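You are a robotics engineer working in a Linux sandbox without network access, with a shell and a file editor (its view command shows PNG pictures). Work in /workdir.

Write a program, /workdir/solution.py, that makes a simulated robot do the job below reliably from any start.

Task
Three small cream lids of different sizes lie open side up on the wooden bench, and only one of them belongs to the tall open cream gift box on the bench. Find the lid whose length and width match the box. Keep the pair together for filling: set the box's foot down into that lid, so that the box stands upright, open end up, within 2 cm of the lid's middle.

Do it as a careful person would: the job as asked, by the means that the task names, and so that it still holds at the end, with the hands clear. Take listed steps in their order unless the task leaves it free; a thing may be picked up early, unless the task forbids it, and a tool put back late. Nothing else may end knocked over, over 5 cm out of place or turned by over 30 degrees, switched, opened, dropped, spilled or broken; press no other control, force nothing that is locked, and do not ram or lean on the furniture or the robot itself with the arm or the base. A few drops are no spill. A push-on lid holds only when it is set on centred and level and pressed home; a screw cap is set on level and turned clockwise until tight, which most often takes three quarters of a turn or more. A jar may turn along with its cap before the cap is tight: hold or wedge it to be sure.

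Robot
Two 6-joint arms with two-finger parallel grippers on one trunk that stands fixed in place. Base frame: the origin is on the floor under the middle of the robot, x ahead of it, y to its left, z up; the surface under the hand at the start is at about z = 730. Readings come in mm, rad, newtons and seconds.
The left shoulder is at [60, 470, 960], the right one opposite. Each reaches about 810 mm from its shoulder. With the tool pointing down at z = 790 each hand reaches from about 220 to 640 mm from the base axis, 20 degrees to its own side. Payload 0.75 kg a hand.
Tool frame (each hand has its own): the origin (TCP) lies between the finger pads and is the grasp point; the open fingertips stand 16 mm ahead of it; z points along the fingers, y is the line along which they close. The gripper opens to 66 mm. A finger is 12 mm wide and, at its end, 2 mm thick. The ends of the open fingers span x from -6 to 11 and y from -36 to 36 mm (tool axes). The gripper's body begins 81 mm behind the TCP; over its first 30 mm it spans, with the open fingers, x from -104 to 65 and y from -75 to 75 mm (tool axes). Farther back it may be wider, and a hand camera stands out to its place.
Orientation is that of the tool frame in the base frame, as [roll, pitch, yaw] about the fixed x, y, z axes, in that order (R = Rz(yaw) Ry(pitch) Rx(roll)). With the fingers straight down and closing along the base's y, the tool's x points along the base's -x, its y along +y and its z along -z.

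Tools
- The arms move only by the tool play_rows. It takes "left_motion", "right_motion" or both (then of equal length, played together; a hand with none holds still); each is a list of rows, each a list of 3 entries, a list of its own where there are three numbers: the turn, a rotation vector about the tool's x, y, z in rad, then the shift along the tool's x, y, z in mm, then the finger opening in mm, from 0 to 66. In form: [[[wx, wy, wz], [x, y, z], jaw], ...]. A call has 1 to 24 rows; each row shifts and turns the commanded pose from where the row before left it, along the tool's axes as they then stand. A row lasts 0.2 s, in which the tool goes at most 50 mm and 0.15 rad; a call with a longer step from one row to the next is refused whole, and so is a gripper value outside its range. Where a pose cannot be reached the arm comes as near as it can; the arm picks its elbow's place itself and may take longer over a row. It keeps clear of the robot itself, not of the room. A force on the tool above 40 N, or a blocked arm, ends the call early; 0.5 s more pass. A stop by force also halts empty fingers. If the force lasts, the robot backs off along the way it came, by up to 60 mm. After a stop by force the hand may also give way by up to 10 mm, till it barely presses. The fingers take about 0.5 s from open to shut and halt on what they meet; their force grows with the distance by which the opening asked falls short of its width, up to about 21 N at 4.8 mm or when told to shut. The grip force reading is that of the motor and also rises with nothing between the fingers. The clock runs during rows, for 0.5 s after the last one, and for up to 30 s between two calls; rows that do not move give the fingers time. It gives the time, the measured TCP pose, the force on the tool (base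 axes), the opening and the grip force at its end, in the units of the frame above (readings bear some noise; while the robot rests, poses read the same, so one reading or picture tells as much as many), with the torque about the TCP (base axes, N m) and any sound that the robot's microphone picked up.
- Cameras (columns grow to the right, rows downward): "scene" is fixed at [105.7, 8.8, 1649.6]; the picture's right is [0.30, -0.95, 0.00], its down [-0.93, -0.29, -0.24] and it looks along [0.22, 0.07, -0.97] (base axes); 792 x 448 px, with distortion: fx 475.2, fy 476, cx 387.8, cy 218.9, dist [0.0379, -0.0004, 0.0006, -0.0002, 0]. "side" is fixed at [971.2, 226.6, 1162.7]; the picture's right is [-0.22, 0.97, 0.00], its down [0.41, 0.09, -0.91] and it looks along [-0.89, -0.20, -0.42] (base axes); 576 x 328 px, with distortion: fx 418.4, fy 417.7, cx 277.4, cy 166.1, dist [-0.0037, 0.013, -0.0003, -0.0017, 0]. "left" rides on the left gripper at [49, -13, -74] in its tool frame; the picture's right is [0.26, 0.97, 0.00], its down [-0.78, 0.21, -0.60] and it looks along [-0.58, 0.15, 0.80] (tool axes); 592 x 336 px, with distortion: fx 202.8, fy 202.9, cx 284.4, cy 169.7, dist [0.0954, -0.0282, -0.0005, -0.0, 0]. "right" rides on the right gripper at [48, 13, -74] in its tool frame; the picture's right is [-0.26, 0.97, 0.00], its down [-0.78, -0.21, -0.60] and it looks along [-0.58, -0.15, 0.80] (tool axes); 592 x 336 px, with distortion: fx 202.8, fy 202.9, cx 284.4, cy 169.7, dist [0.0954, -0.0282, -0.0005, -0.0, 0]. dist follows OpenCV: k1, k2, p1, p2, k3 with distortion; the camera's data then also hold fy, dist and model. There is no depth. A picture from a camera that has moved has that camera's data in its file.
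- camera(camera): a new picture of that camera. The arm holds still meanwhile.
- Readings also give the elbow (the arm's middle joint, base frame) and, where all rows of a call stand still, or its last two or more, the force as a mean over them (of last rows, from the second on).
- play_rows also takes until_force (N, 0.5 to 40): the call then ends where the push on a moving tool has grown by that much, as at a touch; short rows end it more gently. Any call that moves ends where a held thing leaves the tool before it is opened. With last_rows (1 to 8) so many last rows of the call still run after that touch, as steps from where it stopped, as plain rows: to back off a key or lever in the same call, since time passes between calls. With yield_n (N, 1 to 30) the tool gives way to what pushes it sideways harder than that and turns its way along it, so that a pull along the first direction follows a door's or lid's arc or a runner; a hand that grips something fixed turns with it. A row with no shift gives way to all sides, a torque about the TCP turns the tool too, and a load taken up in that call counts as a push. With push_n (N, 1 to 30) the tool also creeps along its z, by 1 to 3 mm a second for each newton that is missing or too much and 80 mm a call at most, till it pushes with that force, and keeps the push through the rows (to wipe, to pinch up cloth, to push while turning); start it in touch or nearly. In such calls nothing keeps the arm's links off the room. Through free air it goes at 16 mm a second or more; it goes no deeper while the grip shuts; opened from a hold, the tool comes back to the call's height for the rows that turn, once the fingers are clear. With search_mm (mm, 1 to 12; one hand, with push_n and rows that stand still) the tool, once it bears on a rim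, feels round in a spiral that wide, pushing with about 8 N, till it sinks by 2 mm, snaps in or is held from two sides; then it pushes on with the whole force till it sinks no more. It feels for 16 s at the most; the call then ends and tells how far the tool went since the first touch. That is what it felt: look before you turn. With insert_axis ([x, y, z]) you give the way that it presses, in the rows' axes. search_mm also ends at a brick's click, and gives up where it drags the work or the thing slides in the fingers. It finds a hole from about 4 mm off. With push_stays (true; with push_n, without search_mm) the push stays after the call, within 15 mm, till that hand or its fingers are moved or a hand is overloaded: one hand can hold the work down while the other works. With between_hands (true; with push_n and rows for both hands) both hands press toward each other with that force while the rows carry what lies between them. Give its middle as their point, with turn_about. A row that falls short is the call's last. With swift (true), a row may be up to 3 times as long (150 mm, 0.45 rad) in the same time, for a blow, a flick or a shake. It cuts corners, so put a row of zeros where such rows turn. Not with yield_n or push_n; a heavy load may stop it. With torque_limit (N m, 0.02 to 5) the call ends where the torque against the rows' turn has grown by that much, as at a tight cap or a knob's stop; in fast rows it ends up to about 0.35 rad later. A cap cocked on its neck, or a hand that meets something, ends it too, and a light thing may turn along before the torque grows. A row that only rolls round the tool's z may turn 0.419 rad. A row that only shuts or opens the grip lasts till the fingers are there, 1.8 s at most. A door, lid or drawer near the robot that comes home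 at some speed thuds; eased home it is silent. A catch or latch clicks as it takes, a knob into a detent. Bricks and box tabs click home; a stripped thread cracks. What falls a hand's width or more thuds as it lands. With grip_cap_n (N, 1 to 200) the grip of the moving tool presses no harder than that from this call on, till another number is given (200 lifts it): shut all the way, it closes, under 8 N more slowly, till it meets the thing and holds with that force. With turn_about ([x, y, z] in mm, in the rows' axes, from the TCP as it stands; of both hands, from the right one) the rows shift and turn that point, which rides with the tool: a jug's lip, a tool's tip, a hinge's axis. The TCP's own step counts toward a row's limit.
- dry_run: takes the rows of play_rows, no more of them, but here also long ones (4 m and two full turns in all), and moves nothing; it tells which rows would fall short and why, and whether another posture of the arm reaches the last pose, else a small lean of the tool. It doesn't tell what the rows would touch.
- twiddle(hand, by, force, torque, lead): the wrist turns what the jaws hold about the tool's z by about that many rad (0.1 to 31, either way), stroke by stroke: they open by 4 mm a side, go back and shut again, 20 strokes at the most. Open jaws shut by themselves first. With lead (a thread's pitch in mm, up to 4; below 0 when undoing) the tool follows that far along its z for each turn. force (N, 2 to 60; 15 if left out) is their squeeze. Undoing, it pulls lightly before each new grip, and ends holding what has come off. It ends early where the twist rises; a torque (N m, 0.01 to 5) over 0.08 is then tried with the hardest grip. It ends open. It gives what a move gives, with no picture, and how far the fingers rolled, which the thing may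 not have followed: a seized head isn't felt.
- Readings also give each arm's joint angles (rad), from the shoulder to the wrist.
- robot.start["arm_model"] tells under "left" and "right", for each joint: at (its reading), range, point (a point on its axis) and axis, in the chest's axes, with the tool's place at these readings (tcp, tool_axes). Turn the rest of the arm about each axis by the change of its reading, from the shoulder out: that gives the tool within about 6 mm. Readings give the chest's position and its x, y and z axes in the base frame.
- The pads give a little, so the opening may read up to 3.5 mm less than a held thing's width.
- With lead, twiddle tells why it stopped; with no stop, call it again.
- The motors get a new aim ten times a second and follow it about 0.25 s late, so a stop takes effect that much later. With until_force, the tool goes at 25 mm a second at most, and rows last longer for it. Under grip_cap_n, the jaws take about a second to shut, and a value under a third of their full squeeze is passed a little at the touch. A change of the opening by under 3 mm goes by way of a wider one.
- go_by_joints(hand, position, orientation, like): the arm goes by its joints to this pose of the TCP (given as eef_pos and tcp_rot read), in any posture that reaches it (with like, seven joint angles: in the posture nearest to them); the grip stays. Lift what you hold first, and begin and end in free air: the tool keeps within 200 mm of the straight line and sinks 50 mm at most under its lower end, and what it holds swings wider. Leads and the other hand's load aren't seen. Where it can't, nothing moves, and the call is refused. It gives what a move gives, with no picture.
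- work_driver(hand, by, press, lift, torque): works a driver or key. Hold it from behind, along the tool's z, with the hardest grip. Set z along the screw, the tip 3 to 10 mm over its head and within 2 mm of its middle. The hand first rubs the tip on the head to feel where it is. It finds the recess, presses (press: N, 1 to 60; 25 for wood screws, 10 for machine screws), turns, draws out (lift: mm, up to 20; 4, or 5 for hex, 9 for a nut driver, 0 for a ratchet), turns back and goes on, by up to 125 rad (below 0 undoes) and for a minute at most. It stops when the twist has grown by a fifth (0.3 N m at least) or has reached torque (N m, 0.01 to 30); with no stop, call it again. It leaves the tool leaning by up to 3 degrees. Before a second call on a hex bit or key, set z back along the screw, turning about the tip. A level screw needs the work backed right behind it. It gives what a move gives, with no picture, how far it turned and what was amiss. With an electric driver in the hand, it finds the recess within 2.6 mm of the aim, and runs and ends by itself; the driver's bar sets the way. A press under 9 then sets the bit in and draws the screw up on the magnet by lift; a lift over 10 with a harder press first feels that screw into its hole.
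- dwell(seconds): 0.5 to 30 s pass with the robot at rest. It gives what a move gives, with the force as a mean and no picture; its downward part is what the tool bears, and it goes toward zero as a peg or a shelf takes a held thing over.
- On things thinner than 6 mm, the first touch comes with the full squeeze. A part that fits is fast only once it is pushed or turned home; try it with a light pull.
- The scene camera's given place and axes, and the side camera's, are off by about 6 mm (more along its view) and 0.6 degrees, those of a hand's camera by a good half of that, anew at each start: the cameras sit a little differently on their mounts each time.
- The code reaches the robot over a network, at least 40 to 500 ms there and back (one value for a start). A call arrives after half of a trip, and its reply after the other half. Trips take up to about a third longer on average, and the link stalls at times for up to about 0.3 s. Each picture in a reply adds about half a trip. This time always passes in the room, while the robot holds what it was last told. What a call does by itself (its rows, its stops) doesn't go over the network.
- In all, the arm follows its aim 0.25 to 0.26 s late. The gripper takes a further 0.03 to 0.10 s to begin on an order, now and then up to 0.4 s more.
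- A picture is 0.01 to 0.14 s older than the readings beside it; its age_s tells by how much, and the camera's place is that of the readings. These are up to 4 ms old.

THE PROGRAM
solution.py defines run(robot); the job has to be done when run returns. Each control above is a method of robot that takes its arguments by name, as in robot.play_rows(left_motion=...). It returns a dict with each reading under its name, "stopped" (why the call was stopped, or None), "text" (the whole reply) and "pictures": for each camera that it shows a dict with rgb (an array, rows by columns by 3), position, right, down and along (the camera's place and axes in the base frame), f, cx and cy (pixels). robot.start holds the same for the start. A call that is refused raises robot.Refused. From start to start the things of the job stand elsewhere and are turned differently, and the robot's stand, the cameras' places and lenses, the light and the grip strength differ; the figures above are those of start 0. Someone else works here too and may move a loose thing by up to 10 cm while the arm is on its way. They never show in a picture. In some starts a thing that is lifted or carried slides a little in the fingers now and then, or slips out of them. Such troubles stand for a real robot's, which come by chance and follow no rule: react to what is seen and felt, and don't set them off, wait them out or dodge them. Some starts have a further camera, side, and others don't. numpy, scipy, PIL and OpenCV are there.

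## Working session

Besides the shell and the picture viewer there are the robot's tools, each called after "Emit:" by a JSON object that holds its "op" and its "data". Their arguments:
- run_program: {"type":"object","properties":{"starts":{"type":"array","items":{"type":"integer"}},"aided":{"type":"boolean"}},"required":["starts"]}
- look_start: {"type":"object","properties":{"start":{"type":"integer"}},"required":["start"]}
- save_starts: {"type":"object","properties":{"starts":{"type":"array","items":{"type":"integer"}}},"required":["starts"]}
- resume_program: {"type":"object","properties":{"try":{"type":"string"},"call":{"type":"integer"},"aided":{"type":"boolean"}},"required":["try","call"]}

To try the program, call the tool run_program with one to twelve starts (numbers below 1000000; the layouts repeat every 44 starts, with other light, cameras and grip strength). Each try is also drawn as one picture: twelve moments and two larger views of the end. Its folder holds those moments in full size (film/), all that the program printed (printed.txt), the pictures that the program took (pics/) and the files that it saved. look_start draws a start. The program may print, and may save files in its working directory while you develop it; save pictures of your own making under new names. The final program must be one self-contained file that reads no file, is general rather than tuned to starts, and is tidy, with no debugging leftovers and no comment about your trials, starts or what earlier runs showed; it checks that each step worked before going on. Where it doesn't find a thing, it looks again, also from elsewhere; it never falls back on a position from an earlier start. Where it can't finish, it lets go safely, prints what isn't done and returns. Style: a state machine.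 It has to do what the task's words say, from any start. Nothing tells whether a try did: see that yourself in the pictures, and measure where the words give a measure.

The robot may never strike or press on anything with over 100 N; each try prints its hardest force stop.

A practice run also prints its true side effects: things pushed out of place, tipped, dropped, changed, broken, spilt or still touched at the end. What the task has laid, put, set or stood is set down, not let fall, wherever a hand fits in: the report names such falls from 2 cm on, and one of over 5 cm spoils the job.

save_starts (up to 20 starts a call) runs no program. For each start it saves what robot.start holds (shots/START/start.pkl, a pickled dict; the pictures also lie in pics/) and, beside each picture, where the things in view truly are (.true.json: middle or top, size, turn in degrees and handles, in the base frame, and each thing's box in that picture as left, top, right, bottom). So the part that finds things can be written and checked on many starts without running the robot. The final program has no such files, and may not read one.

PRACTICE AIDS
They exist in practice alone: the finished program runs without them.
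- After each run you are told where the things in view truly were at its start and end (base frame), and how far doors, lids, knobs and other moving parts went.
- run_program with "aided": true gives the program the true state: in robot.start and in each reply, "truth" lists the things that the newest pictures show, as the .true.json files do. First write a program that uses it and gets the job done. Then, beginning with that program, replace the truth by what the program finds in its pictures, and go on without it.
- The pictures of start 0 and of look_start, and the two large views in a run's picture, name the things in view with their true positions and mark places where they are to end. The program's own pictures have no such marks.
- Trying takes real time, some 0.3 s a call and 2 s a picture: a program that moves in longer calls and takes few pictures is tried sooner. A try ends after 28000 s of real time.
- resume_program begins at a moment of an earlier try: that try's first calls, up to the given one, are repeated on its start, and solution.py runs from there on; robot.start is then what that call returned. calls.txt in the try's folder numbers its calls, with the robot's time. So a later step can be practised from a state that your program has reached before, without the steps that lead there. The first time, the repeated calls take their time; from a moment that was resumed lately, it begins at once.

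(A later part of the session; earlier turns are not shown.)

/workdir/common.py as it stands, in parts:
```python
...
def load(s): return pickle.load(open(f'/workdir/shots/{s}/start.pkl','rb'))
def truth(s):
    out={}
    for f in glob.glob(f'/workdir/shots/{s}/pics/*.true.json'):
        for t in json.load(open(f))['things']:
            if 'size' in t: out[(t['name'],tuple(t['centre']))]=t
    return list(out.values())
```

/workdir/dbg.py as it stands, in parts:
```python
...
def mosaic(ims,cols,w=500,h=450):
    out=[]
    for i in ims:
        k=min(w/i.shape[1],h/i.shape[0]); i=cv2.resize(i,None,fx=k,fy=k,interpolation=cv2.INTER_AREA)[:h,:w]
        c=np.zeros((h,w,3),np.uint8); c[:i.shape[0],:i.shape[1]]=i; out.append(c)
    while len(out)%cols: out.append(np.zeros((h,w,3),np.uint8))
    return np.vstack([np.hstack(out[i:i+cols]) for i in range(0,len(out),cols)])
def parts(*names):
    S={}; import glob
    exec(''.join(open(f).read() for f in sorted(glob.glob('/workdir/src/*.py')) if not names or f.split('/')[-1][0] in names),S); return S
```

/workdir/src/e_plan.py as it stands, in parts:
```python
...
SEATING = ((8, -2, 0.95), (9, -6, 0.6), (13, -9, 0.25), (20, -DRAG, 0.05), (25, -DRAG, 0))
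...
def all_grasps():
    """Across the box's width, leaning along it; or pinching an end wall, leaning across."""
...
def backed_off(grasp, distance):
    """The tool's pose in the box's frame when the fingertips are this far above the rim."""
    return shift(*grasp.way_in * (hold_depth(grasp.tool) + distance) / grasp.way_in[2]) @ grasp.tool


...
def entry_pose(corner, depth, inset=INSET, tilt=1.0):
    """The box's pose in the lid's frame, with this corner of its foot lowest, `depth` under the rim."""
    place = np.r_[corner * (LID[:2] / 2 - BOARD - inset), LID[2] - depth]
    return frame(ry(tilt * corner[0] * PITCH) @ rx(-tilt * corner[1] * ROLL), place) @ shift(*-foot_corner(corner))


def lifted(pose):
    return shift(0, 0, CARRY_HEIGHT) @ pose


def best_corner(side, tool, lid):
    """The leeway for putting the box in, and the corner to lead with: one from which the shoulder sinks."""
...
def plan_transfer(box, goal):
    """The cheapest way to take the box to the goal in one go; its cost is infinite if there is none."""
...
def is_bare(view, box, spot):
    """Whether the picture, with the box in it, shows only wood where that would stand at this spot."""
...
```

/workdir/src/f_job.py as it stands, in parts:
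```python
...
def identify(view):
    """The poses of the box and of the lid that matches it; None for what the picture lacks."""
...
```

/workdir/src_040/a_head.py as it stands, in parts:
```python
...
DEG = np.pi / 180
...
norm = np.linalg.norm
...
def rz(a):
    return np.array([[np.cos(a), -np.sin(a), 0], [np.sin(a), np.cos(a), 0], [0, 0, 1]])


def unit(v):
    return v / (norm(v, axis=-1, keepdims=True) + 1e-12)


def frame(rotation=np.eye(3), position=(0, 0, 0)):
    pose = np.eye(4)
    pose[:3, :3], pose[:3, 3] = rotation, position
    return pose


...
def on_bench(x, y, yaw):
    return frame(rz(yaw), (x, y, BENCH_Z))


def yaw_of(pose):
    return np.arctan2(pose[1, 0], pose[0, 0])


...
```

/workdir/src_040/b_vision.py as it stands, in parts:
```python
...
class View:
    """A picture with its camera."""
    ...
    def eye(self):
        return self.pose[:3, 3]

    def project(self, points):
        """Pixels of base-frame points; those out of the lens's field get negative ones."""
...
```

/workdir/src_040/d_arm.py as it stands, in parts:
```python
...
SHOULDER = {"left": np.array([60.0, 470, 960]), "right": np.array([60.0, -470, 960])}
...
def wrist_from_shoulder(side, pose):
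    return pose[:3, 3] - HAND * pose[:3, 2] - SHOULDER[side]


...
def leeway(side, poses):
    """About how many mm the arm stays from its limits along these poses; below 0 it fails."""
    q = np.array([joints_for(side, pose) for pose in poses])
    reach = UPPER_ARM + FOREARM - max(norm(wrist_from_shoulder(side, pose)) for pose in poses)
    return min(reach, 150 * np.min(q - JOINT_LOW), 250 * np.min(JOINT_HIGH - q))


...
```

```bash
cd /workdir && cat common.py dbg.py devtail.py edit.py sm.sh show.py; ls runs/042_start35 runs/042_start35/pics; cat t_mc4.py
```

```text
import pickle, json, glob, os, numpy as np, cv2
def load(s): return pickle.load(open(f'/workdir/shots/{s}/start.pkl','rb'))
def truth(s):
    out={}
    for f in glob.glob(f'/workdir/shots/{s}/pics/*.true.json'):
        for t in json.load(open(f))['things']:
            if 'size' in t: out[(t['name'],tuple(t['centre']))]=t
    return list(out.values())
import numpy as np, cv2
def overlay(S,view,items,scale=3,pad=25,crop=True):
    im=cv2.resize((view.rgb-15).clip(0,255).astype(np.uint8)[:,:,::-1].copy(),None,fx=scale,fy=scale,interpolation=cv2.INTER_CUBIC); allp=[]
    for size,pose,blk,col in items:
        pts,ac,w=S['outline'](view,size,pose,blk)
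        px=view.project(S['apply'](pose,pts)); allp.append(px)
        for p,a in zip(px,ac):
            t=np.array([a[1],-a[0]])*1.5; q=(p+0.5)*scale-0.5
            cv2.line(im,tuple(np.round((q-t*scale)*16).astype(int)),tuple(np.round((q+t*scale)*16).astype(int)),col,1,cv2.LINE_AA,4)
    p=np.concatenate(allp)
    if crop and len(p):
        lo=np.maximum(p.min(0)-pad,0).astype(int)*scale; hi=(p.max(0)+pad).astype(int)*scale
        im=im[lo[1]:hi[1],lo[0]:hi[0]]
    return im
def mosaic(ims,cols,w=500,h=450):
    out=[]
    for i in ims:
        k=min(w/i.shape[1],h/i.shape[0]); i=cv2.resize(i,None,fx=k,fy=k,interpolation=cv2.INTER_AREA)[:h,:w]
        c=np.zeros((h,w,3),np.uint8); c[:i.shape[0],:i.shape[1]]=i; out.append(c)
    while len(out)%cols: out.append(np.zeros((h,w,3),np.uint8))
    return np.vstack([np.hstack(out[i:i+cols]) for i in range(0,len(out),cols)])
def parts(*names):
    S={}; import glob
    exec(''.join(open(f).read() for f in sorted(glob.glob('/workdir/src/*.py')) if not names or f.split('/')[-1][0] in names),S); return S

# ======================= DEV LOGGING =======================
import sys, pickle, time, io
sys.path.insert(0,'/workdir')
import dbg
np.set_printoptions(precision=1,suppress=True,linewidth=200)
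_S=globals(); _LOG=[]; _IMS=[0]; _state=['']; _n=[0]; _T=[None,None]; _OUT=[]; _depth=[0]
def _p(*a):
    b=io.StringIO(); print(*a,file=b); _OUT.append(b.getvalue())
def _logged(fn):
    def g(view,size,guess,pivot,spread,blocker=None,*a,**k):
        _depth[0]+=1; f=fn(view,size,guess,pivot,spread,blocker,*a,**k); _depth[0]-=1
        if _depth[0]: return f
        C=f.pose@inv(guess); c=guess[:3,3]
        _p(f"   fit#{_IMS[0]} {'box' if size[2]>50 else 'lid'} sup {f.support:.2f} n {f.pieces:.0f} d",apply(C,c)-c,rotvec(C[:3,:3])/DEG)
        _LOG.append(dict(kind='fit',fn=fn.__name__,state=_state[0],rgb=(view.rgb-15).astype(np.uint8),view={k:v for k,v in view.__dict__.items() if k!='rgb'},pose=view.pose.copy(),args=(size,guess,pivot,spread,blocker,a,k),fit=tuple(f),call=_n[0]))
        try:
            im=dbg.overlay(_S,view,[(size,guess,blocker,(255,0,0)),(size,f.pose,blocker,(0,0,255))],pad=30).copy()
            cv2.putText(im,f'{_IMS[0]} {_state[0]} {f.support:.2f}',(5,22),0,0.8,(0,255,0),2)
            cv2.imwrite(f'fit{_IMS[0]:02d}.jpg',im)
        except Exception: cv2.imwrite(f'fit{_IMS[0]:02d}.jpg',(view.rgb-15).astype(np.uint8)[:,:,::-1])
        _IMS[0]+=1
        return f
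    return g
_sh=search_held
def search_held(v,size,g,pv,sp,bl=None): return _sh(v,g,sp)
_sh2=_logged(search_held)
search_held=lambda v,g,sp:_sh2(v,BOX,g,np.zeros(3),sp)
search_box=_logged(search_box); fit_box=_logged(fit_box)
class _Robot:
    def __init__(s,r):
        s.r=r; s.start=r.start; s.Refused=r.Refused
        _LOG.append(dict(kind='start',call=0,state='',reply={a:b for a,b in r.start.items() if a!='pictures'})); _p('   cameras',list(r.start['pictures']))
    def __getattr__(s,name):
        f=getattr(s.r,name)
        def g(**k):
            r=f(**k); _n[0]+=1
            _LOG.append(dict(kind=name,state=_state[0],args=k,call=_n[0],reply={a:b for a,b in r.items() if a not in('pictures',)}))
            if name=='camera' and k['camera'] in('scene','side'): _LOG[-1]['picture']=r['pictures'][k['camera']]
            if r.get('stopped'): _p('   STOPPED call',_n[0],name,r['stopped'])
            if r.get('heard'): _p('   HEARD call',_n[0],r['heard'])
            if name=='camera' and 'truth' in r:
                t={x['name'][10:]:x for x in r['truth'] if x['name'].startswith('wide')}
                u=' '.join(f"{a} {np.array(x['centre']).astype(int)} {x['yaw']:.0f} t{x['tilt']} f{x['foot_top_z'][0]-730:.0f};" for a,x in t.items())
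                if u!=_T[1]: _p('   truth@%d'%_n[0],u)
                _T[:]=t,u
            return r
        return g
def _wrap(name,after):
    if not hasattr(Job,name): return
    f=getattr(Job,name)
    def g(self,*a,**k):
        r=f(self,*a,**k); after(self,r,*a); return r
    g.__name__=name; setattr(Job,name,g)
def _rel(self,what):
    if self.tool is None: _p('  ',what); return
    H=self.held(); D=inv(self.lid)@H; e=Rotation.from_matrix(D[:3,:3]).as_euler('xyz')/DEG; t=_T[0]; err=''
    if what.startswith(('measure','track')) and t and len(t)==2: err='ERR %s'%(apply(H,(0,0,56.5))-apply(self.lid,(0,0,11))-(np.array(t['box']['centre'])-t['box lid']['centre']))
    c=apply(D,foot_corner(self.corner)); _p('  ',what,'call',_n[0],'inset',LID[:2]/2-BOARD-c[:2]*self.corner,'depth %.1f'%(LID[2]-c[2]),'rpy',e,err)
for _k in ('measure','lead_to','seat'): _wrap(_k,lambda s,r,*a,k=_k:_rel(s,f'{k} {getattr(r,"__name__",r)}'))
_tri=reconcile
_cc=collar_clarity
def collar_clarity(v,b):
    r=_cc(v,b); _p('   COLLAR %.2f'%r); return r
def reconcile(a,b):
    _depth[0]+=1; r=_tri(a,b); _depth[0]-=1; _p('   triangulate miss %.1f angle %.0f'%(r[0],np.arccos(unit(a.view.eye)@unit(b.view.eye))/DEG)); return r
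_wrap('sight_pair',lambda s,r,*a:_p('   sight',s.watch_line()*100,'eye dist',round(norm((s.watcher.pose@s.watcher.mount)[:3,3]-s.lid[:3,3]))))
_wrap('see_held',lambda s,r,*a:_p('   in hand',r,s.tool[:3,3]-s.grasp.tool[:3,3],rotvec(s.tool[:3,:3]@s.grasp.tool[:3,:3].T)/DEG,'width',s.holder.width))
_wrap('sight_box',lambda s,r,*a:_p('   sight',r,'off grasp',(inv(s.box)@s.holder.pose)[:3,3]-s.grasp.tool[:3,3],'err',s.holder.error[:3,3],rotvec(s.holder.error[:3,:3])/DEG))
_wrap('plan',lambda s,r:s.grasp and _p('   plan',s.holder.side,'width',s.grasp.width,'lean',round(np.arccos(-s.grasp.tool[2,2])/DEG),s.grasp.tool[:3,3],'box',s.box[:2,3],round(yaw_of(s.box)/DEG),'lid',s.lid[:2,3],round(yaw_of(s.lid)/DEG)))
def _st(name):
    f=getattr(Job,name)
    def g(self):
        _state[0]=name; _p('STATE',name,'call',_n[0],'' if self.trouble==_st.last else self.trouble); _st.last=self.trouble; _st.seq.append(name); return f(self)
    g.__name__=name; setattr(Job,name,g)
_st.last=None; _st.seq=[]
import inspect
for _k in [k for k in list(Job.__dict__) if k in 'survey plan approach pick carry tilt measure enter seat release inspect verify withdraw lift_out lost put_back recover give_up stop_over'.split()]: _st(_k)
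import json,os
_INJ=json.load(open('/workdir/inject.json')) if os.path.exists('/workdir/inject.json') else {}
def _inject(self,r):
    if self.visits[self.plan]==1 and self.grasp:
        for k in ('box','lid'):
            if k in _INJ:
                x,y,a=_INJ[k]; p=getattr(self,k); setattr(self,k,on_bench(p[0,3]+x,p[1,3]+y,yaw_of(p)+a*DEG)); _p('   INJECT',k,_INJ[k])
_wrap('plan',_inject)
_id=identify; _idn=[0]
def identify(view):
    r=_id(view); _idn[0]+=1
    _p('   identify',[None if p is None else np.r_[p[:2,3],yaw_of(p)/DEG] for p in r],'eye',view.eye)
    return (None,None) if _idn[0] in _INJ.get('blind',[]) else r
if _INJ.get('stopover'):
    _ps=plan_stopover; _psn=[0]
    def plan_stopover(v,b,l,lim):
        _psn[0]+=1; r=_ps(v,b,l,1e3 if _psn[0]==1 else lim); _p('   STOPOVER',r and (r.end[:2,3],round(yaw_of(r.end)/DEG))); return r
if _INJ.get('never_down'): is_down=lambda b:False
if _INJ.get('drop'):
    _sh3=Job.see_held; _dr=[0]
    def _drop(self,*a):
        if _state[0]==_INJ['drop'] and not _dr[0]:
            _dr[0]=1; _p('   INJECT drop'); self.holder.grip(self.grasp.opening); self.holder.glide(shift(0,0,35)@self.holder.pose); self.holder.grip(0)
        return _sh3(self,*a)
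    Job.see_held=_drop
_run=run
def run(robot):
    try: _run(_Robot(robot))
    finally:
        pickle.dump(_LOG,open('log.pkl','wb')); open('out.txt','w').write(''.join(_OUT)); print(' '.join(_st.seq))
def sub(p,pairs):
    s=open(p).read()
    for a,b in pairs:
        assert s.count(a)==1,(p,a,s.count(a))
        s=s.replace(a,b)
    open(p,'w').write(s)
def between(p,a,b,new):
    s=open(p).read(); i=s.index(a); j=s.index(b,i) if b else len(s); open(p,'w').write(s[:i]+new+s[j:])
#!/bin/bash
# compact summary of runs: sm.sh 012
for d in /workdir/runs/$1*; do echo "== $(basename $d) $(grep -m1 'plan [lr]' $d/out.txt | cut -c9-36) $(grep 'in hand' $d/out.txt | tail -1 | cut -c4-62)"; sed -n "/STATE inspect/,/STATE [sv]/{s/.*fit#[0-9]* \(...\) sup \([0-9.]*\) n \([0-9]*\).*/   INSPECT \1 \2 \3/};p" $d/out.txt | grep -E "INSPECT|COLLAR|ERR|triangulate|  seat |STOPPED|HEARD|False|STATE.* [a-z]{3} " | cut -c4-120 | sed 's/ call [0-9]*//' | tr -s ' ' | awk '/^triang/{t=t" m"$3"/"$5; next} {print $0 t; t=""}'; done
import sys,cv2,glob,dbg
run=glob.glob(f'/workdir/runs/{sys.argv[1]}*')[0]
ims=[cv2.imread(f'{run}/fit{int(i):02d}.jpg') for i in sys.argv[2:]]
cols=min(len(ims),4); cv2.imwrite('/workdir/v/a.png',dbg.mosaic(ims,cols,*((380,380) if cols==4 else (500,500))))
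runs/042_start35:
calls.txt
film
film.png
pics
printed.txt
solution.py

runs/042_start35/pics:
000_left.json
000_left.png
000_right.json
000_right.png
000_scene.json
000_scene.png
000_side.json
000_side.png
004_scene.json
004_scene.png
005_scene.json
005_scene.png
006_scene.json
006_scene.png
007_scene.json
007_scene.png
008_scene.json
008_scene.png
009_scene.json
009_scene.png
from t_mc import *
def grasps(leans,offs):
    G=[]
    for degrees, offset in product(leans,offs):
        tool = leaning(np.array([1.0, 0, 0]), degrees * DEG, (-offset, 0, BOX[2] - 32))
        G.append(Grasp(tool, unit(UP - tool[:3, 2]), OPEN, BOX[1], (degrees / 30) ** 2 + (offset / 14) ** 2))
    return G+[g for g in all_grasps() if g.width<5]
def room(l,G):
    goal=on_bench(*l[:2],l[2]*DEG); best=(-99,None)
    for side,g,h in product(SHOULDER,G,(np.eye(4),frame(rz(np.pi)))):
        end=goal@h; r=leeway(side,[end@g.tool,end@backed_off(g,10),lifted(end)@g.tool])
        if r>best[0]:
            r=min(r,best_corner(side,g.tool,end)[0])
            if r>best[0]: best=(r,(side[0],int(g.width),round(np.arccos(-g.tool[2,2])/DEG)))
    return best
GS=[all_grasps(),grasps((20,30,35,40,45,50,55,60),(0,12,24)),grasps((20,30,35,40,45,50,55,60,65,70),(0,12,24,30))]
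def row(p): return p,[[room((*p,y),G)[0] for y in range(-90,90,15)] for G in GS]
if __name__=='__main__':
    print('lids r>590',[tuple(x[3:].astype(int).tolist()) for x in L if norm(x[3:5])>585])
    with Pool(2) as P:
        print('yaw',np.arange(-90,90,15))
        for p,r in P.map(row,[(600,-10),(600,-50),(615,-30),(630,-20),(630,-55),(625,-95),(615,-140)]):
            for k in r: print(p,np.array(k))
            print()
```

```bash
cd /workdir && cat > t_35.py <<'E'
from common import *; import dbg, json
S=dbg.parts(); globals().update(S); np.set_printoptions(precision=0,suppress=True,linewidth=150)
def pic(f):
    d=json.load(open(f+'.json')); d['rgb']=cv2.imread(f+'.png')[:,:,::-1]; return d
v=View(pic('runs/042_start35/pics/004_scene'))
b,l=identify(v); print(b[:2,3],yaw_of(b)/DEG,l[:2,3],yaw_of(l)/DEG)
def rooms(goal):
    out=[]
    for side,g,h in product(SHOULDER,all_grasps(),(np.eye(4),frame(rz(np.pi)))):
        end=goal@h
        a=[leeway(side,[p]) for p in (end@g.tool,end@backed_off(g,10),end@backed_off(g,20),lifted(end)@g.tool)]
        c=best_corner(side,g.tool,end)
        out.append((min(min(a),c[0]),side,int(g.width),round(np.arccos(-g.tool[2,2])/DEG),g.tool[:3,3],np.array(a),round(c[0]),c[1]))
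    out.sort(key=lambda o:-o[0])
    for o in out[:5]: print('  ',*o)
print('lid seen'); rooms(l); print('lid true'); rooms(on_bench(660,-106,-26*DEG)); print('box'); rooms(b)
way=l[:2,3]-b[:2,3]
for d,y in product((0,35),np.arange(0,180,20)):
    spot=on_bench(*b[:2,3]+d*unit(way),y*DEG); print(d,y,is_bare(v,b,spot),plan_transfer(b,spot).cost,plan_transfer(spot,l).cost)
E
python3 t_35.py
```

```text
[576.  27.] 135.0 [ 653. -111.] 155.0
lid seen
   5.906911379167923 right 2 30 [-44.   6. 105.] [12. 16. 17.  6.] 28 [-1 -1]
   -7.4529144229724125 right 2 25 [-44.   6. 102.] [-1.  2.  2. -7.] 15 [-1 -1]
   -18.016387809752132 right 44 40 [-24.   0.  81.] [-15. -11. -11. -18.] -16 [-1 -1]
   -21.23673966784122 right 2 20 [-44.   6.  99.] [-14. -13. -14. -21.] 1 [-1 -1]
   -22.603218541427054 right 44 40 [-12.   0.  81.] [-20. -15. -15. -23.] -16 [-1 -1]
lid true
   -2.089212744288261 right 2 30 [-44.   6. 105.] [ 4.  8.  9. -2.] 20 [-1 -1]
   -15.630633999871861 right 2 25 [-44.   6. 102.] [ -9.  -7.  -6. -16.] 6 [-1 -1]
   -26.41128082844141 right 44 50 [-12.   0.  81.] [-25. -15. -14. -23.] -26 [ 1 -1]
   -26.47614638916973 right 44 50 [-24.   0.  81.] [-25. -11. -11. -19.] -26 [ 1 -1]
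   -26.941665352086147 right 44 50 [ 0.  0. 81.] [-26. -19. -18. -27.] -26 [ 1 -1]
box
   43.710916866538106 left 44 30 [-24.   0.  81.] [49. 59. 60. 44.] 44 [-1 -1]
   32.56912904332694 left 44 30 [-12.   0.  81.] [37. 47. 48. 33.] 48 [-1 -1]
   21.282104416360763 left 44 40 [ 0.  0. 81.] [46. 52. 53. 51.] 21 [-1 -1]
   20.72094163592874 left 44 30 [ 0.  0. 81.] [25. 35. 36. 21.] 37 [-1 -1]
   19.940115749279375 left 44 40 [-12.   0.  81.] [39. 46. 48. 55.] 20 [-1 -1]
0 0 False 5.02399888892938 inf
0 20 False inf inf
0 40 False inf inf
0 60 False inf inf
0 80 False inf inf
0 100 False 4.551233199193813 inf
0 120 False 4.377785178387446 inf
0 140 True 2.4248405379563294 inf
0 160 False 3.669297197045544 inf
35 0 False inf inf
35 20 False inf inf
35 40 False inf inf
35 60 False inf inf
35 80 False inf inf
35 100 False inf inf
35 120 True 8.993937184191195 inf
35 140 True 3.4213353312265253 inf
35 160 True 8.06103777503208 inf
```

```bash
cd /workdir && cat > t_lay.py <<'E'
from common import *
np.set_printoptions(precision=0,suppress=True,linewidth=150)
R=[]
for d in range(32):
    T={t['name']:t for t in truth(str(d))}
    ref=np.array(T['maroon gift box lid']['centre'][:2]) if 'maroon gift box lid' in T else np.array(T['slim gift box lid']['centre'][:2])+(113,-297)
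    R.append((d,ref,np.r_[T['wide gift box']['centre'][:2],T['wide gift box']['yaw']],np.r_[T['wide gift box lid']['centre'][:2],T['wide gift box lid']['yaw']]))
for d,ref,b,l in [(33,(362,-133),(373,-56,-45),(523,-156,-153)),(34,(504,-133),(345,-1,-45),(515,6,-109)),(35,(504,-133),(583,32,-45),(660,-106,-26)),(36,(504,-132),(472,130,-45),(644,-84,-90)),(37,(398,-97),(259,115,-45),(514,-58,-176))]:
    R.append((d,np.array(ref,float),np.array(b,float),np.array(l,float)))
M=np.array([[1,-1],[1,1]])/2**.5
for d,ref,b,l in R: print(d,ref,'box',b,M@(b[:2]-ref),'lid',l,M@(l[:2]-ref),'D',np.hypot(l[0]-60,470-abs(l[1])).round())
pickle.dump(R,open('layouts.pkl','wb'))
E
python3 t_lay.py; grep -h "sight True" runs/0[23]*/out.txt | wc -l; nproc
```

```text
0 [433. -62.] box [266.  66. -45.] [-209.  -28.] lid [ 492.   30. -132.] [-23. 107.] D 617.0
1 [ 468. -168.] box [356. -25. -45.] [-180.   22.] lid [478.  10. 106.] [-119.  133.] D 622.0
2 [ 504. -133.] box [371. -22. -45.] [-173.  -16.] lid [516.  -1. 178.] [-85. 102.] D 654.0
3 [398. -97.] box [296.  43. -45.] [-171.   27.] lid [441. -17. 144.] [-26.  87.] D 592.0
4 [ 433. -133.] box [531.  16. -45.] [-36. 175.] lid [ 402.   -2. -134.] [-115.   71.] D 580.0
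5 [ 468. -168.] box [494. -30. -45.] [-79. 116.] lid [ 612. -199.  -34.] [124.  80.] D 615.0
6 [ 433. -133.] box [316.   6. -45.] [-181.   16.] lid [ 610. -112.  -77.] [110. 140.] D 656.0
7 [ 468. -168.] box [423.  75. -45.] [-204.  140.] lid [ 583. -135. -175.] [ 58. 105.] D 621.0
8 [ 433. -133.] box [409.  52. -45.] [-148.  114.] lid [604. -98. 115.] [ 96. 146.] D 659.0
9 [ 504. -133.] box [408. -32. -45.] [-139.    4.] lid [ 610. -116.  -61.] [63. 87.] D 654.0
10 [468. -97.] box [467. 132. -45.] [-163.  161.] lid [559.  19. -76.] [-18. 146.] D 673.0
11 [ 504. -133.] box [424.  76. -45.] [-204.   91.] lid [ 631. -136.   77.] [92. 88.] D 662.0
12 [ 433. -133.] box [310.  33. -45.] [-204.   30.] lid [445.  32.  16.] [-108.  125.] D 583.0
13 [ 469. -168.] box [381. -22. -45.] [-165.   41.] lid [574. -75.  -3.] [  8. 140.] D 648.0
14 [ 468. -168.] box [353.  -1. -45.] [-199.   37.] lid [ 609. -210.  145.] [129.  70.] D 607.0
15 [398. -97.] box [373.  66. -45.] [-133.   98.] lid [519. -71.  57.] [ 67. 104.] D 608.0
16 [ 504. -133.] box [349. -30. -45.] [-182.  -37.] lid [ 629.  -52. -179.] [ 31. 146.] D 706.0
17 [398. -97.] box [453.  -1. -45.] [-29. 107.] lid [ 539. -151. -153.] [138.  62.] D 576.0
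18 [398. -97.] box [401.  97. -45.] [-135.  139.] lid [525. -74. -93.] [ 74. 106.] D 611.0
19 [398. -97.] box [332.  69. -45.] [-164.   71.] lid [ 534.  -80. -165.] [ 84. 108.] D 614.0
20 [ 362. -133.] box [355. 113. -45.] [-179.  169.] lid [ 443. -101.  -88.] [35. 80.] D 532.0
21 [ 398. -168.] box [342.  40. -45.] [-187.  107.] lid [ 579. -189.   83.] [143. 113.] D 590.0
22 [433. -62.] box [300.  21. -45.] [-153.  -35.] lid [573.  -7.  35.] [ 60. 138.] D 691.0
23 [ 504. -133.] box [419.  16. -45.] [-165.   45.] lid [590. -33. -36.] [-10. 132.] D 687.0
24 [468. -97.] box [389.  30. -45.] [-146.   34.] lid [525.  19. -82.] [-42. 122.] D 648.0
25 [433. -62.] box [426.  49. -45.] [-83.  74.] lid [533. -24.  26.] [44. 98.] D 650.0
26 [433. -62.] box [294. 136. -45.] [-238.   42.] lid [489.  88. 137.] [-66. 146.] D 574.0
27 [ 362. -133.] box [369. -55. -45.] [-50.  60.] lid [514. -45. 129.] [ 45. 170.] D 622.0
28 [ 398. -168.] box [313.  43. -45.] [-209.   89.] lid [ 520. -157.   52.] [78. 94.] D 556.0
29 [ 433. -132.] box [448. -17. -45.] [-71.  92.] lid [ 617. -117.   94.] [120. 141.] D 659.0
30 [ 398. -168.] box [408.  49. -45.] [-146.  161.] lid [472. -57. 119.] [-26. 131.] D 583.0
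31 [ 469. -168.] box [334. -17. -45.] [-202.   11.] lid [576. -61. 154.] [ -0. 151.] D 658.0
33 [ 362. -133.] box [373. -56. -45.] [-47.  62.] lid [ 523. -156. -153.] [130.  98.] D 559.0
34 [ 504. -133.] box [345.  -1. -45.] [-206.  -19.] lid [ 515.    6. -109.] [-91. 106.] D 650.0
35 [ 504. -133.] box [583.  32. -45.] [-61. 173.] lid [ 660. -106.  -26.] [ 91. 129.] D 702.0
36 [ 504. -132.] box [472. 130. -45.] [-208.  163.] lid [644. -84. -90.] [ 65. 133.] D 700.0
37 [398. -97.] box [259. 115. -45.] [-248.   52.] lid [ 514.  -58. -176.] [ 54. 110.] D 613.0
249
2
```

```bash
cd /workdir && cat > t_room.py <<'E'
from common import *; import dbg, re
S=dbg.parts(); globals().update(S); np.set_printoptions(precision=0,suppress=True,linewidth=170)
for d in sorted(glob.glob('runs/0[23]*'))+sorted(glob.glob('runs/01[6-9]*')):
    if not os.path.exists(d+'/log.pkl'): continue
    txt=open(d+'/out.txt').read()
    P=re.findall(r'plan (\w+) width ([\d.]+) lean (\d+) \[(.*?)\] box \[(.*?)\] (-?\d+) lid \[(.*?)\] (-?\d+)',txt)
    if len(P)!=1 or 'INJECT' in txt or 'STOPOVER' in txt or txt.count('STATE seat')!=1: continue
    side,w,lean,t,_,_,l,ly=P[0]; t=np.array(t.split(),float); lid=on_bench(*np.array(l.split(),float),float(ly)*DEG)
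    g=min(all_grasps(),key=lambda g:norm(g.tool[:3,3]-t)+abs(np.arccos(-g.tool[2,2])/DEG-float(lean))+abs(g.width-float(w)))
    room,c=best_corner(side,g.tool,lid)
    plan=606-norm(wrist_from_shoulder(side,lid@entry_pose(c,*SEATING[-1])@g.tool))
    L=pickle.load(open(d+'/log.pkl','rb'))
    r=[e for e in L if e['state']=='seat' and e['kind']=='play_rows'][-1]['reply']
    pose=frame(Rotation.from_euler('xyz',r[side+'_tcp_rot']).as_matrix(),r[side+'_eef_pos'])
    act=606-norm(wrist_from_shoulder(side,pose))
    if plan<70: print(d[5:],side[0],w,lean,'plan %.0f actual %.0f diff %.0f'%(plan,act,act-plan),'elbow %.2f'%r[side+'_joint angles'][3], 'stops',txt.count('STOPPED'), re.findall(r'in hand True (\[.*?\])',txt)[-1])
E
python3 t_room.py
```

```text
020_start25 l 2.0 30 plan 21 actual 24 diff 2 elbow 0.75 stops 0 [ 0.2 -1.8 -0.2]
020_start27 l 44.0 30 plan 52 actual 56 diff 4 elbow 1.06 stops 0 [-1.  -1.  -1.8]
020_start29 r 2.0 30 plan 51 actual 71 diff 20 elbow 1.17 stops 0 [0.4 2.  1.8]
020_start30 l 44.0 30 plan 47 actual 58 diff 11 elbow 1.08 stops 0 [-1.2  1.2  1.5]
020_start31 r 2.0 30 plan 55 actual 56 diff 1 elbow 1.06 stops 0 [0.2 1.  0. ]
024_start46 l 44.0 30 plan 40 actual 68 diff 28 elbow 1.15 stops 0 [-10.7  -0.5  13.8]
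025_start48 l 44.0 30 plan 38 actual 43 diff 5 elbow 0.96 stops 0 [ 1.3 -1.5  0.2]
025_start52 r 2.0 25 plan 39 actual 31 diff -8 elbow 0.84 stops 0 [ 0.7 -1.   0.8]
025_start53 r 2.0 30 plan 49 actual 51 diff 2 elbow 1.02 stops 0 [-0.1  0.9  1. ]
025_start54 l 44.0 30 plan 29 actual 28 diff -1 elbow 0.80 stops 0 [ 0.3 -1.   0.8]
025_start56 l 44.0 20 plan 61 actual 55 diff -6 elbow 1.06 stops 0 [-1.4 -0.8 -0.8]
026_start57 r 44.0 30 plan 39 actual 38 diff -1 elbow 0.91 stops 0 [-6.3 -0.  -0.5]
027_start58 r 44.0 30 plan 55 actual 41 diff -14 elbow 0.93 stops 0 [-0.7  0.8  3. ]
027_start59 r 2.0 20 plan 63 actual 62 diff -1 elbow 1.11 stops 0 [ 0.5 -0.2  0.4]
027_start61 r 2.0 20 plan 69 actual 75 diff 6 elbow 1.20 stops 0 [-0.1  0.1 -2.4]
027_start65 r 44.0 20 plan 67 actual 57 diff -10 elbow 1.07 stops 0 [-0.1  0.5  0.7]
028_start104 r 44.0 40 plan 26 actual 28 diff 2 elbow 0.81 stops 0 [-1.5  2.6  2.3]
028_start66 r 44.0 30 plan 43 actual 38 diff -5 elbow 0.91 stops 0 [-2.   0.4  5.2]
028_start90 r 44.0 30 plan 44 actual 39 diff -5 elbow 0.91 stops 0 [-1.3  0.1 -1.1]
032_start148 r 44.0 50 plan 30 actual 20 diff -10 elbow 0.70 stops 0 [ 1.2 -0.2 13.3]
033_start67 r 2.0 30 plan 21 actual 29 diff 8 elbow 0.81 stops 1 [-0.3 -0.6 -0.3]
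033_start68 l 44.0 30 plan 33 actual 40 diff 7 elbow 0.93 stops 0 [-1.3 -1.   3.5]
033_start69 l 2.0 30 plan 29 actual 17 diff -13 elbow 0.66 stops 0 [-0.5 -0.5 -3.8]
033_start70 l 44.0 10 plan 69 actual 73 diff 4 elbow 1.19 stops 0 [-0.1 -1.   0.5]
033_start73 r 2.0 30 plan 47 actual 49 diff 3 elbow 1.01 stops 0 [1.1 0.5 4.8]
033_start75 r 2.0 30 plan 59 actual 49 diff -10 elbow 1.01 stops 0 [-0.3  4.1  7.9]
016_start12 l 44.0 20 plan 59 actual 49 diff -10 elbow 1.01 stops 0 [ 1.6 -0.9  7.4]
016_start13 r 44.0 40 plan 44 actual 39 diff -6 elbow 0.91 stops 0 [-0.   4.3  3.3]
016_start14 r 44.0 30 plan 55 actual 31 diff -24 elbow 0.84 stops 0 [ 2.7  3.4 13.2]
016_start4 l 44.0 30 plan 48 actual 39 diff -9 elbow 0.92 stops 0 [ 0.7 -0.3 11.5]
017_start15 r 2.0 20 plan 69 actual 64 diff -6 elbow 1.12 stops 0 [-0.   6.9  8.1]
017_start17 r 2.0 20 plan 65 actual 79 diff 14 elbow 1.23 stops 0 [ 0.5  0.5 -0.3]
017_start21 r 44.0 20 plan 54 actual 50 diff -5 elbow 1.01 stops 0 [ 0.2  0.  13.6]
017_start22 r 44.0 30 plan 49 actual 52 diff 2 elbow 1.02 stops 0 [ 1.4 -0.6 -2.9]
017_start23 r 2.0 30 plan 22 actual 22 diff -0 elbow 0.73 stops 2 [-0.3  3.7  7.6]
019_start24 l 44.0 30 plan 34 actual 25 diff -9 elbow 0.76 stops 0 [ 2.3 -1.   1.5]
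```

```bash
cd /workdir && cat > t_bare3.py <<'E'
from common import *; import dbg, sys
S=dbg.parts(); globals().update(S)
ims=[]
for s in sys.argv[2:]:
    st=load(s); cam=sys.argv[1]
    if cam not in st['pictures']: continue
    v=View(st['pictures'][cam]); T={t['name']:t for t in truth(s)}
    box=on_bench(*T['wide gift box']['centre'][:2],T['wide gift box']['yaw']*DEG)
    im=(v.rgb-15).clip(0,255).astype(np.uint8)[:,:,::-1].copy(); P=[]
    for o in product(np.arange(-245,246,35),repeat=2):
        n=sum(is_bare(v,box,on_bench(*box[:2,3]+o,y*DEG)) for y in range(0,180,20))
        p=v.project(np.r_[box[:2,3]+o,730][None])[0]; P.append(p)
        cv2.circle(im,tuple(p.round().astype(int)),3 if n else 1,(0,255,0) if n else (0,0,255),-1)
    P=np.array(P); lo=np.maximum(P.min(0)-10,0).astype(int); hi=(P.max(0)+10).astype(int)
    ims.append(im[lo[1]:hi[1],lo[0]:hi[0]])
cv2.imwrite('v/a.png',dbg.mosaic(ims,4,380,340))
E
python3 t_bare3.py scene 0 1 2 3 4 5 6 7 8 9 10 11
```

```text
(no output)
```

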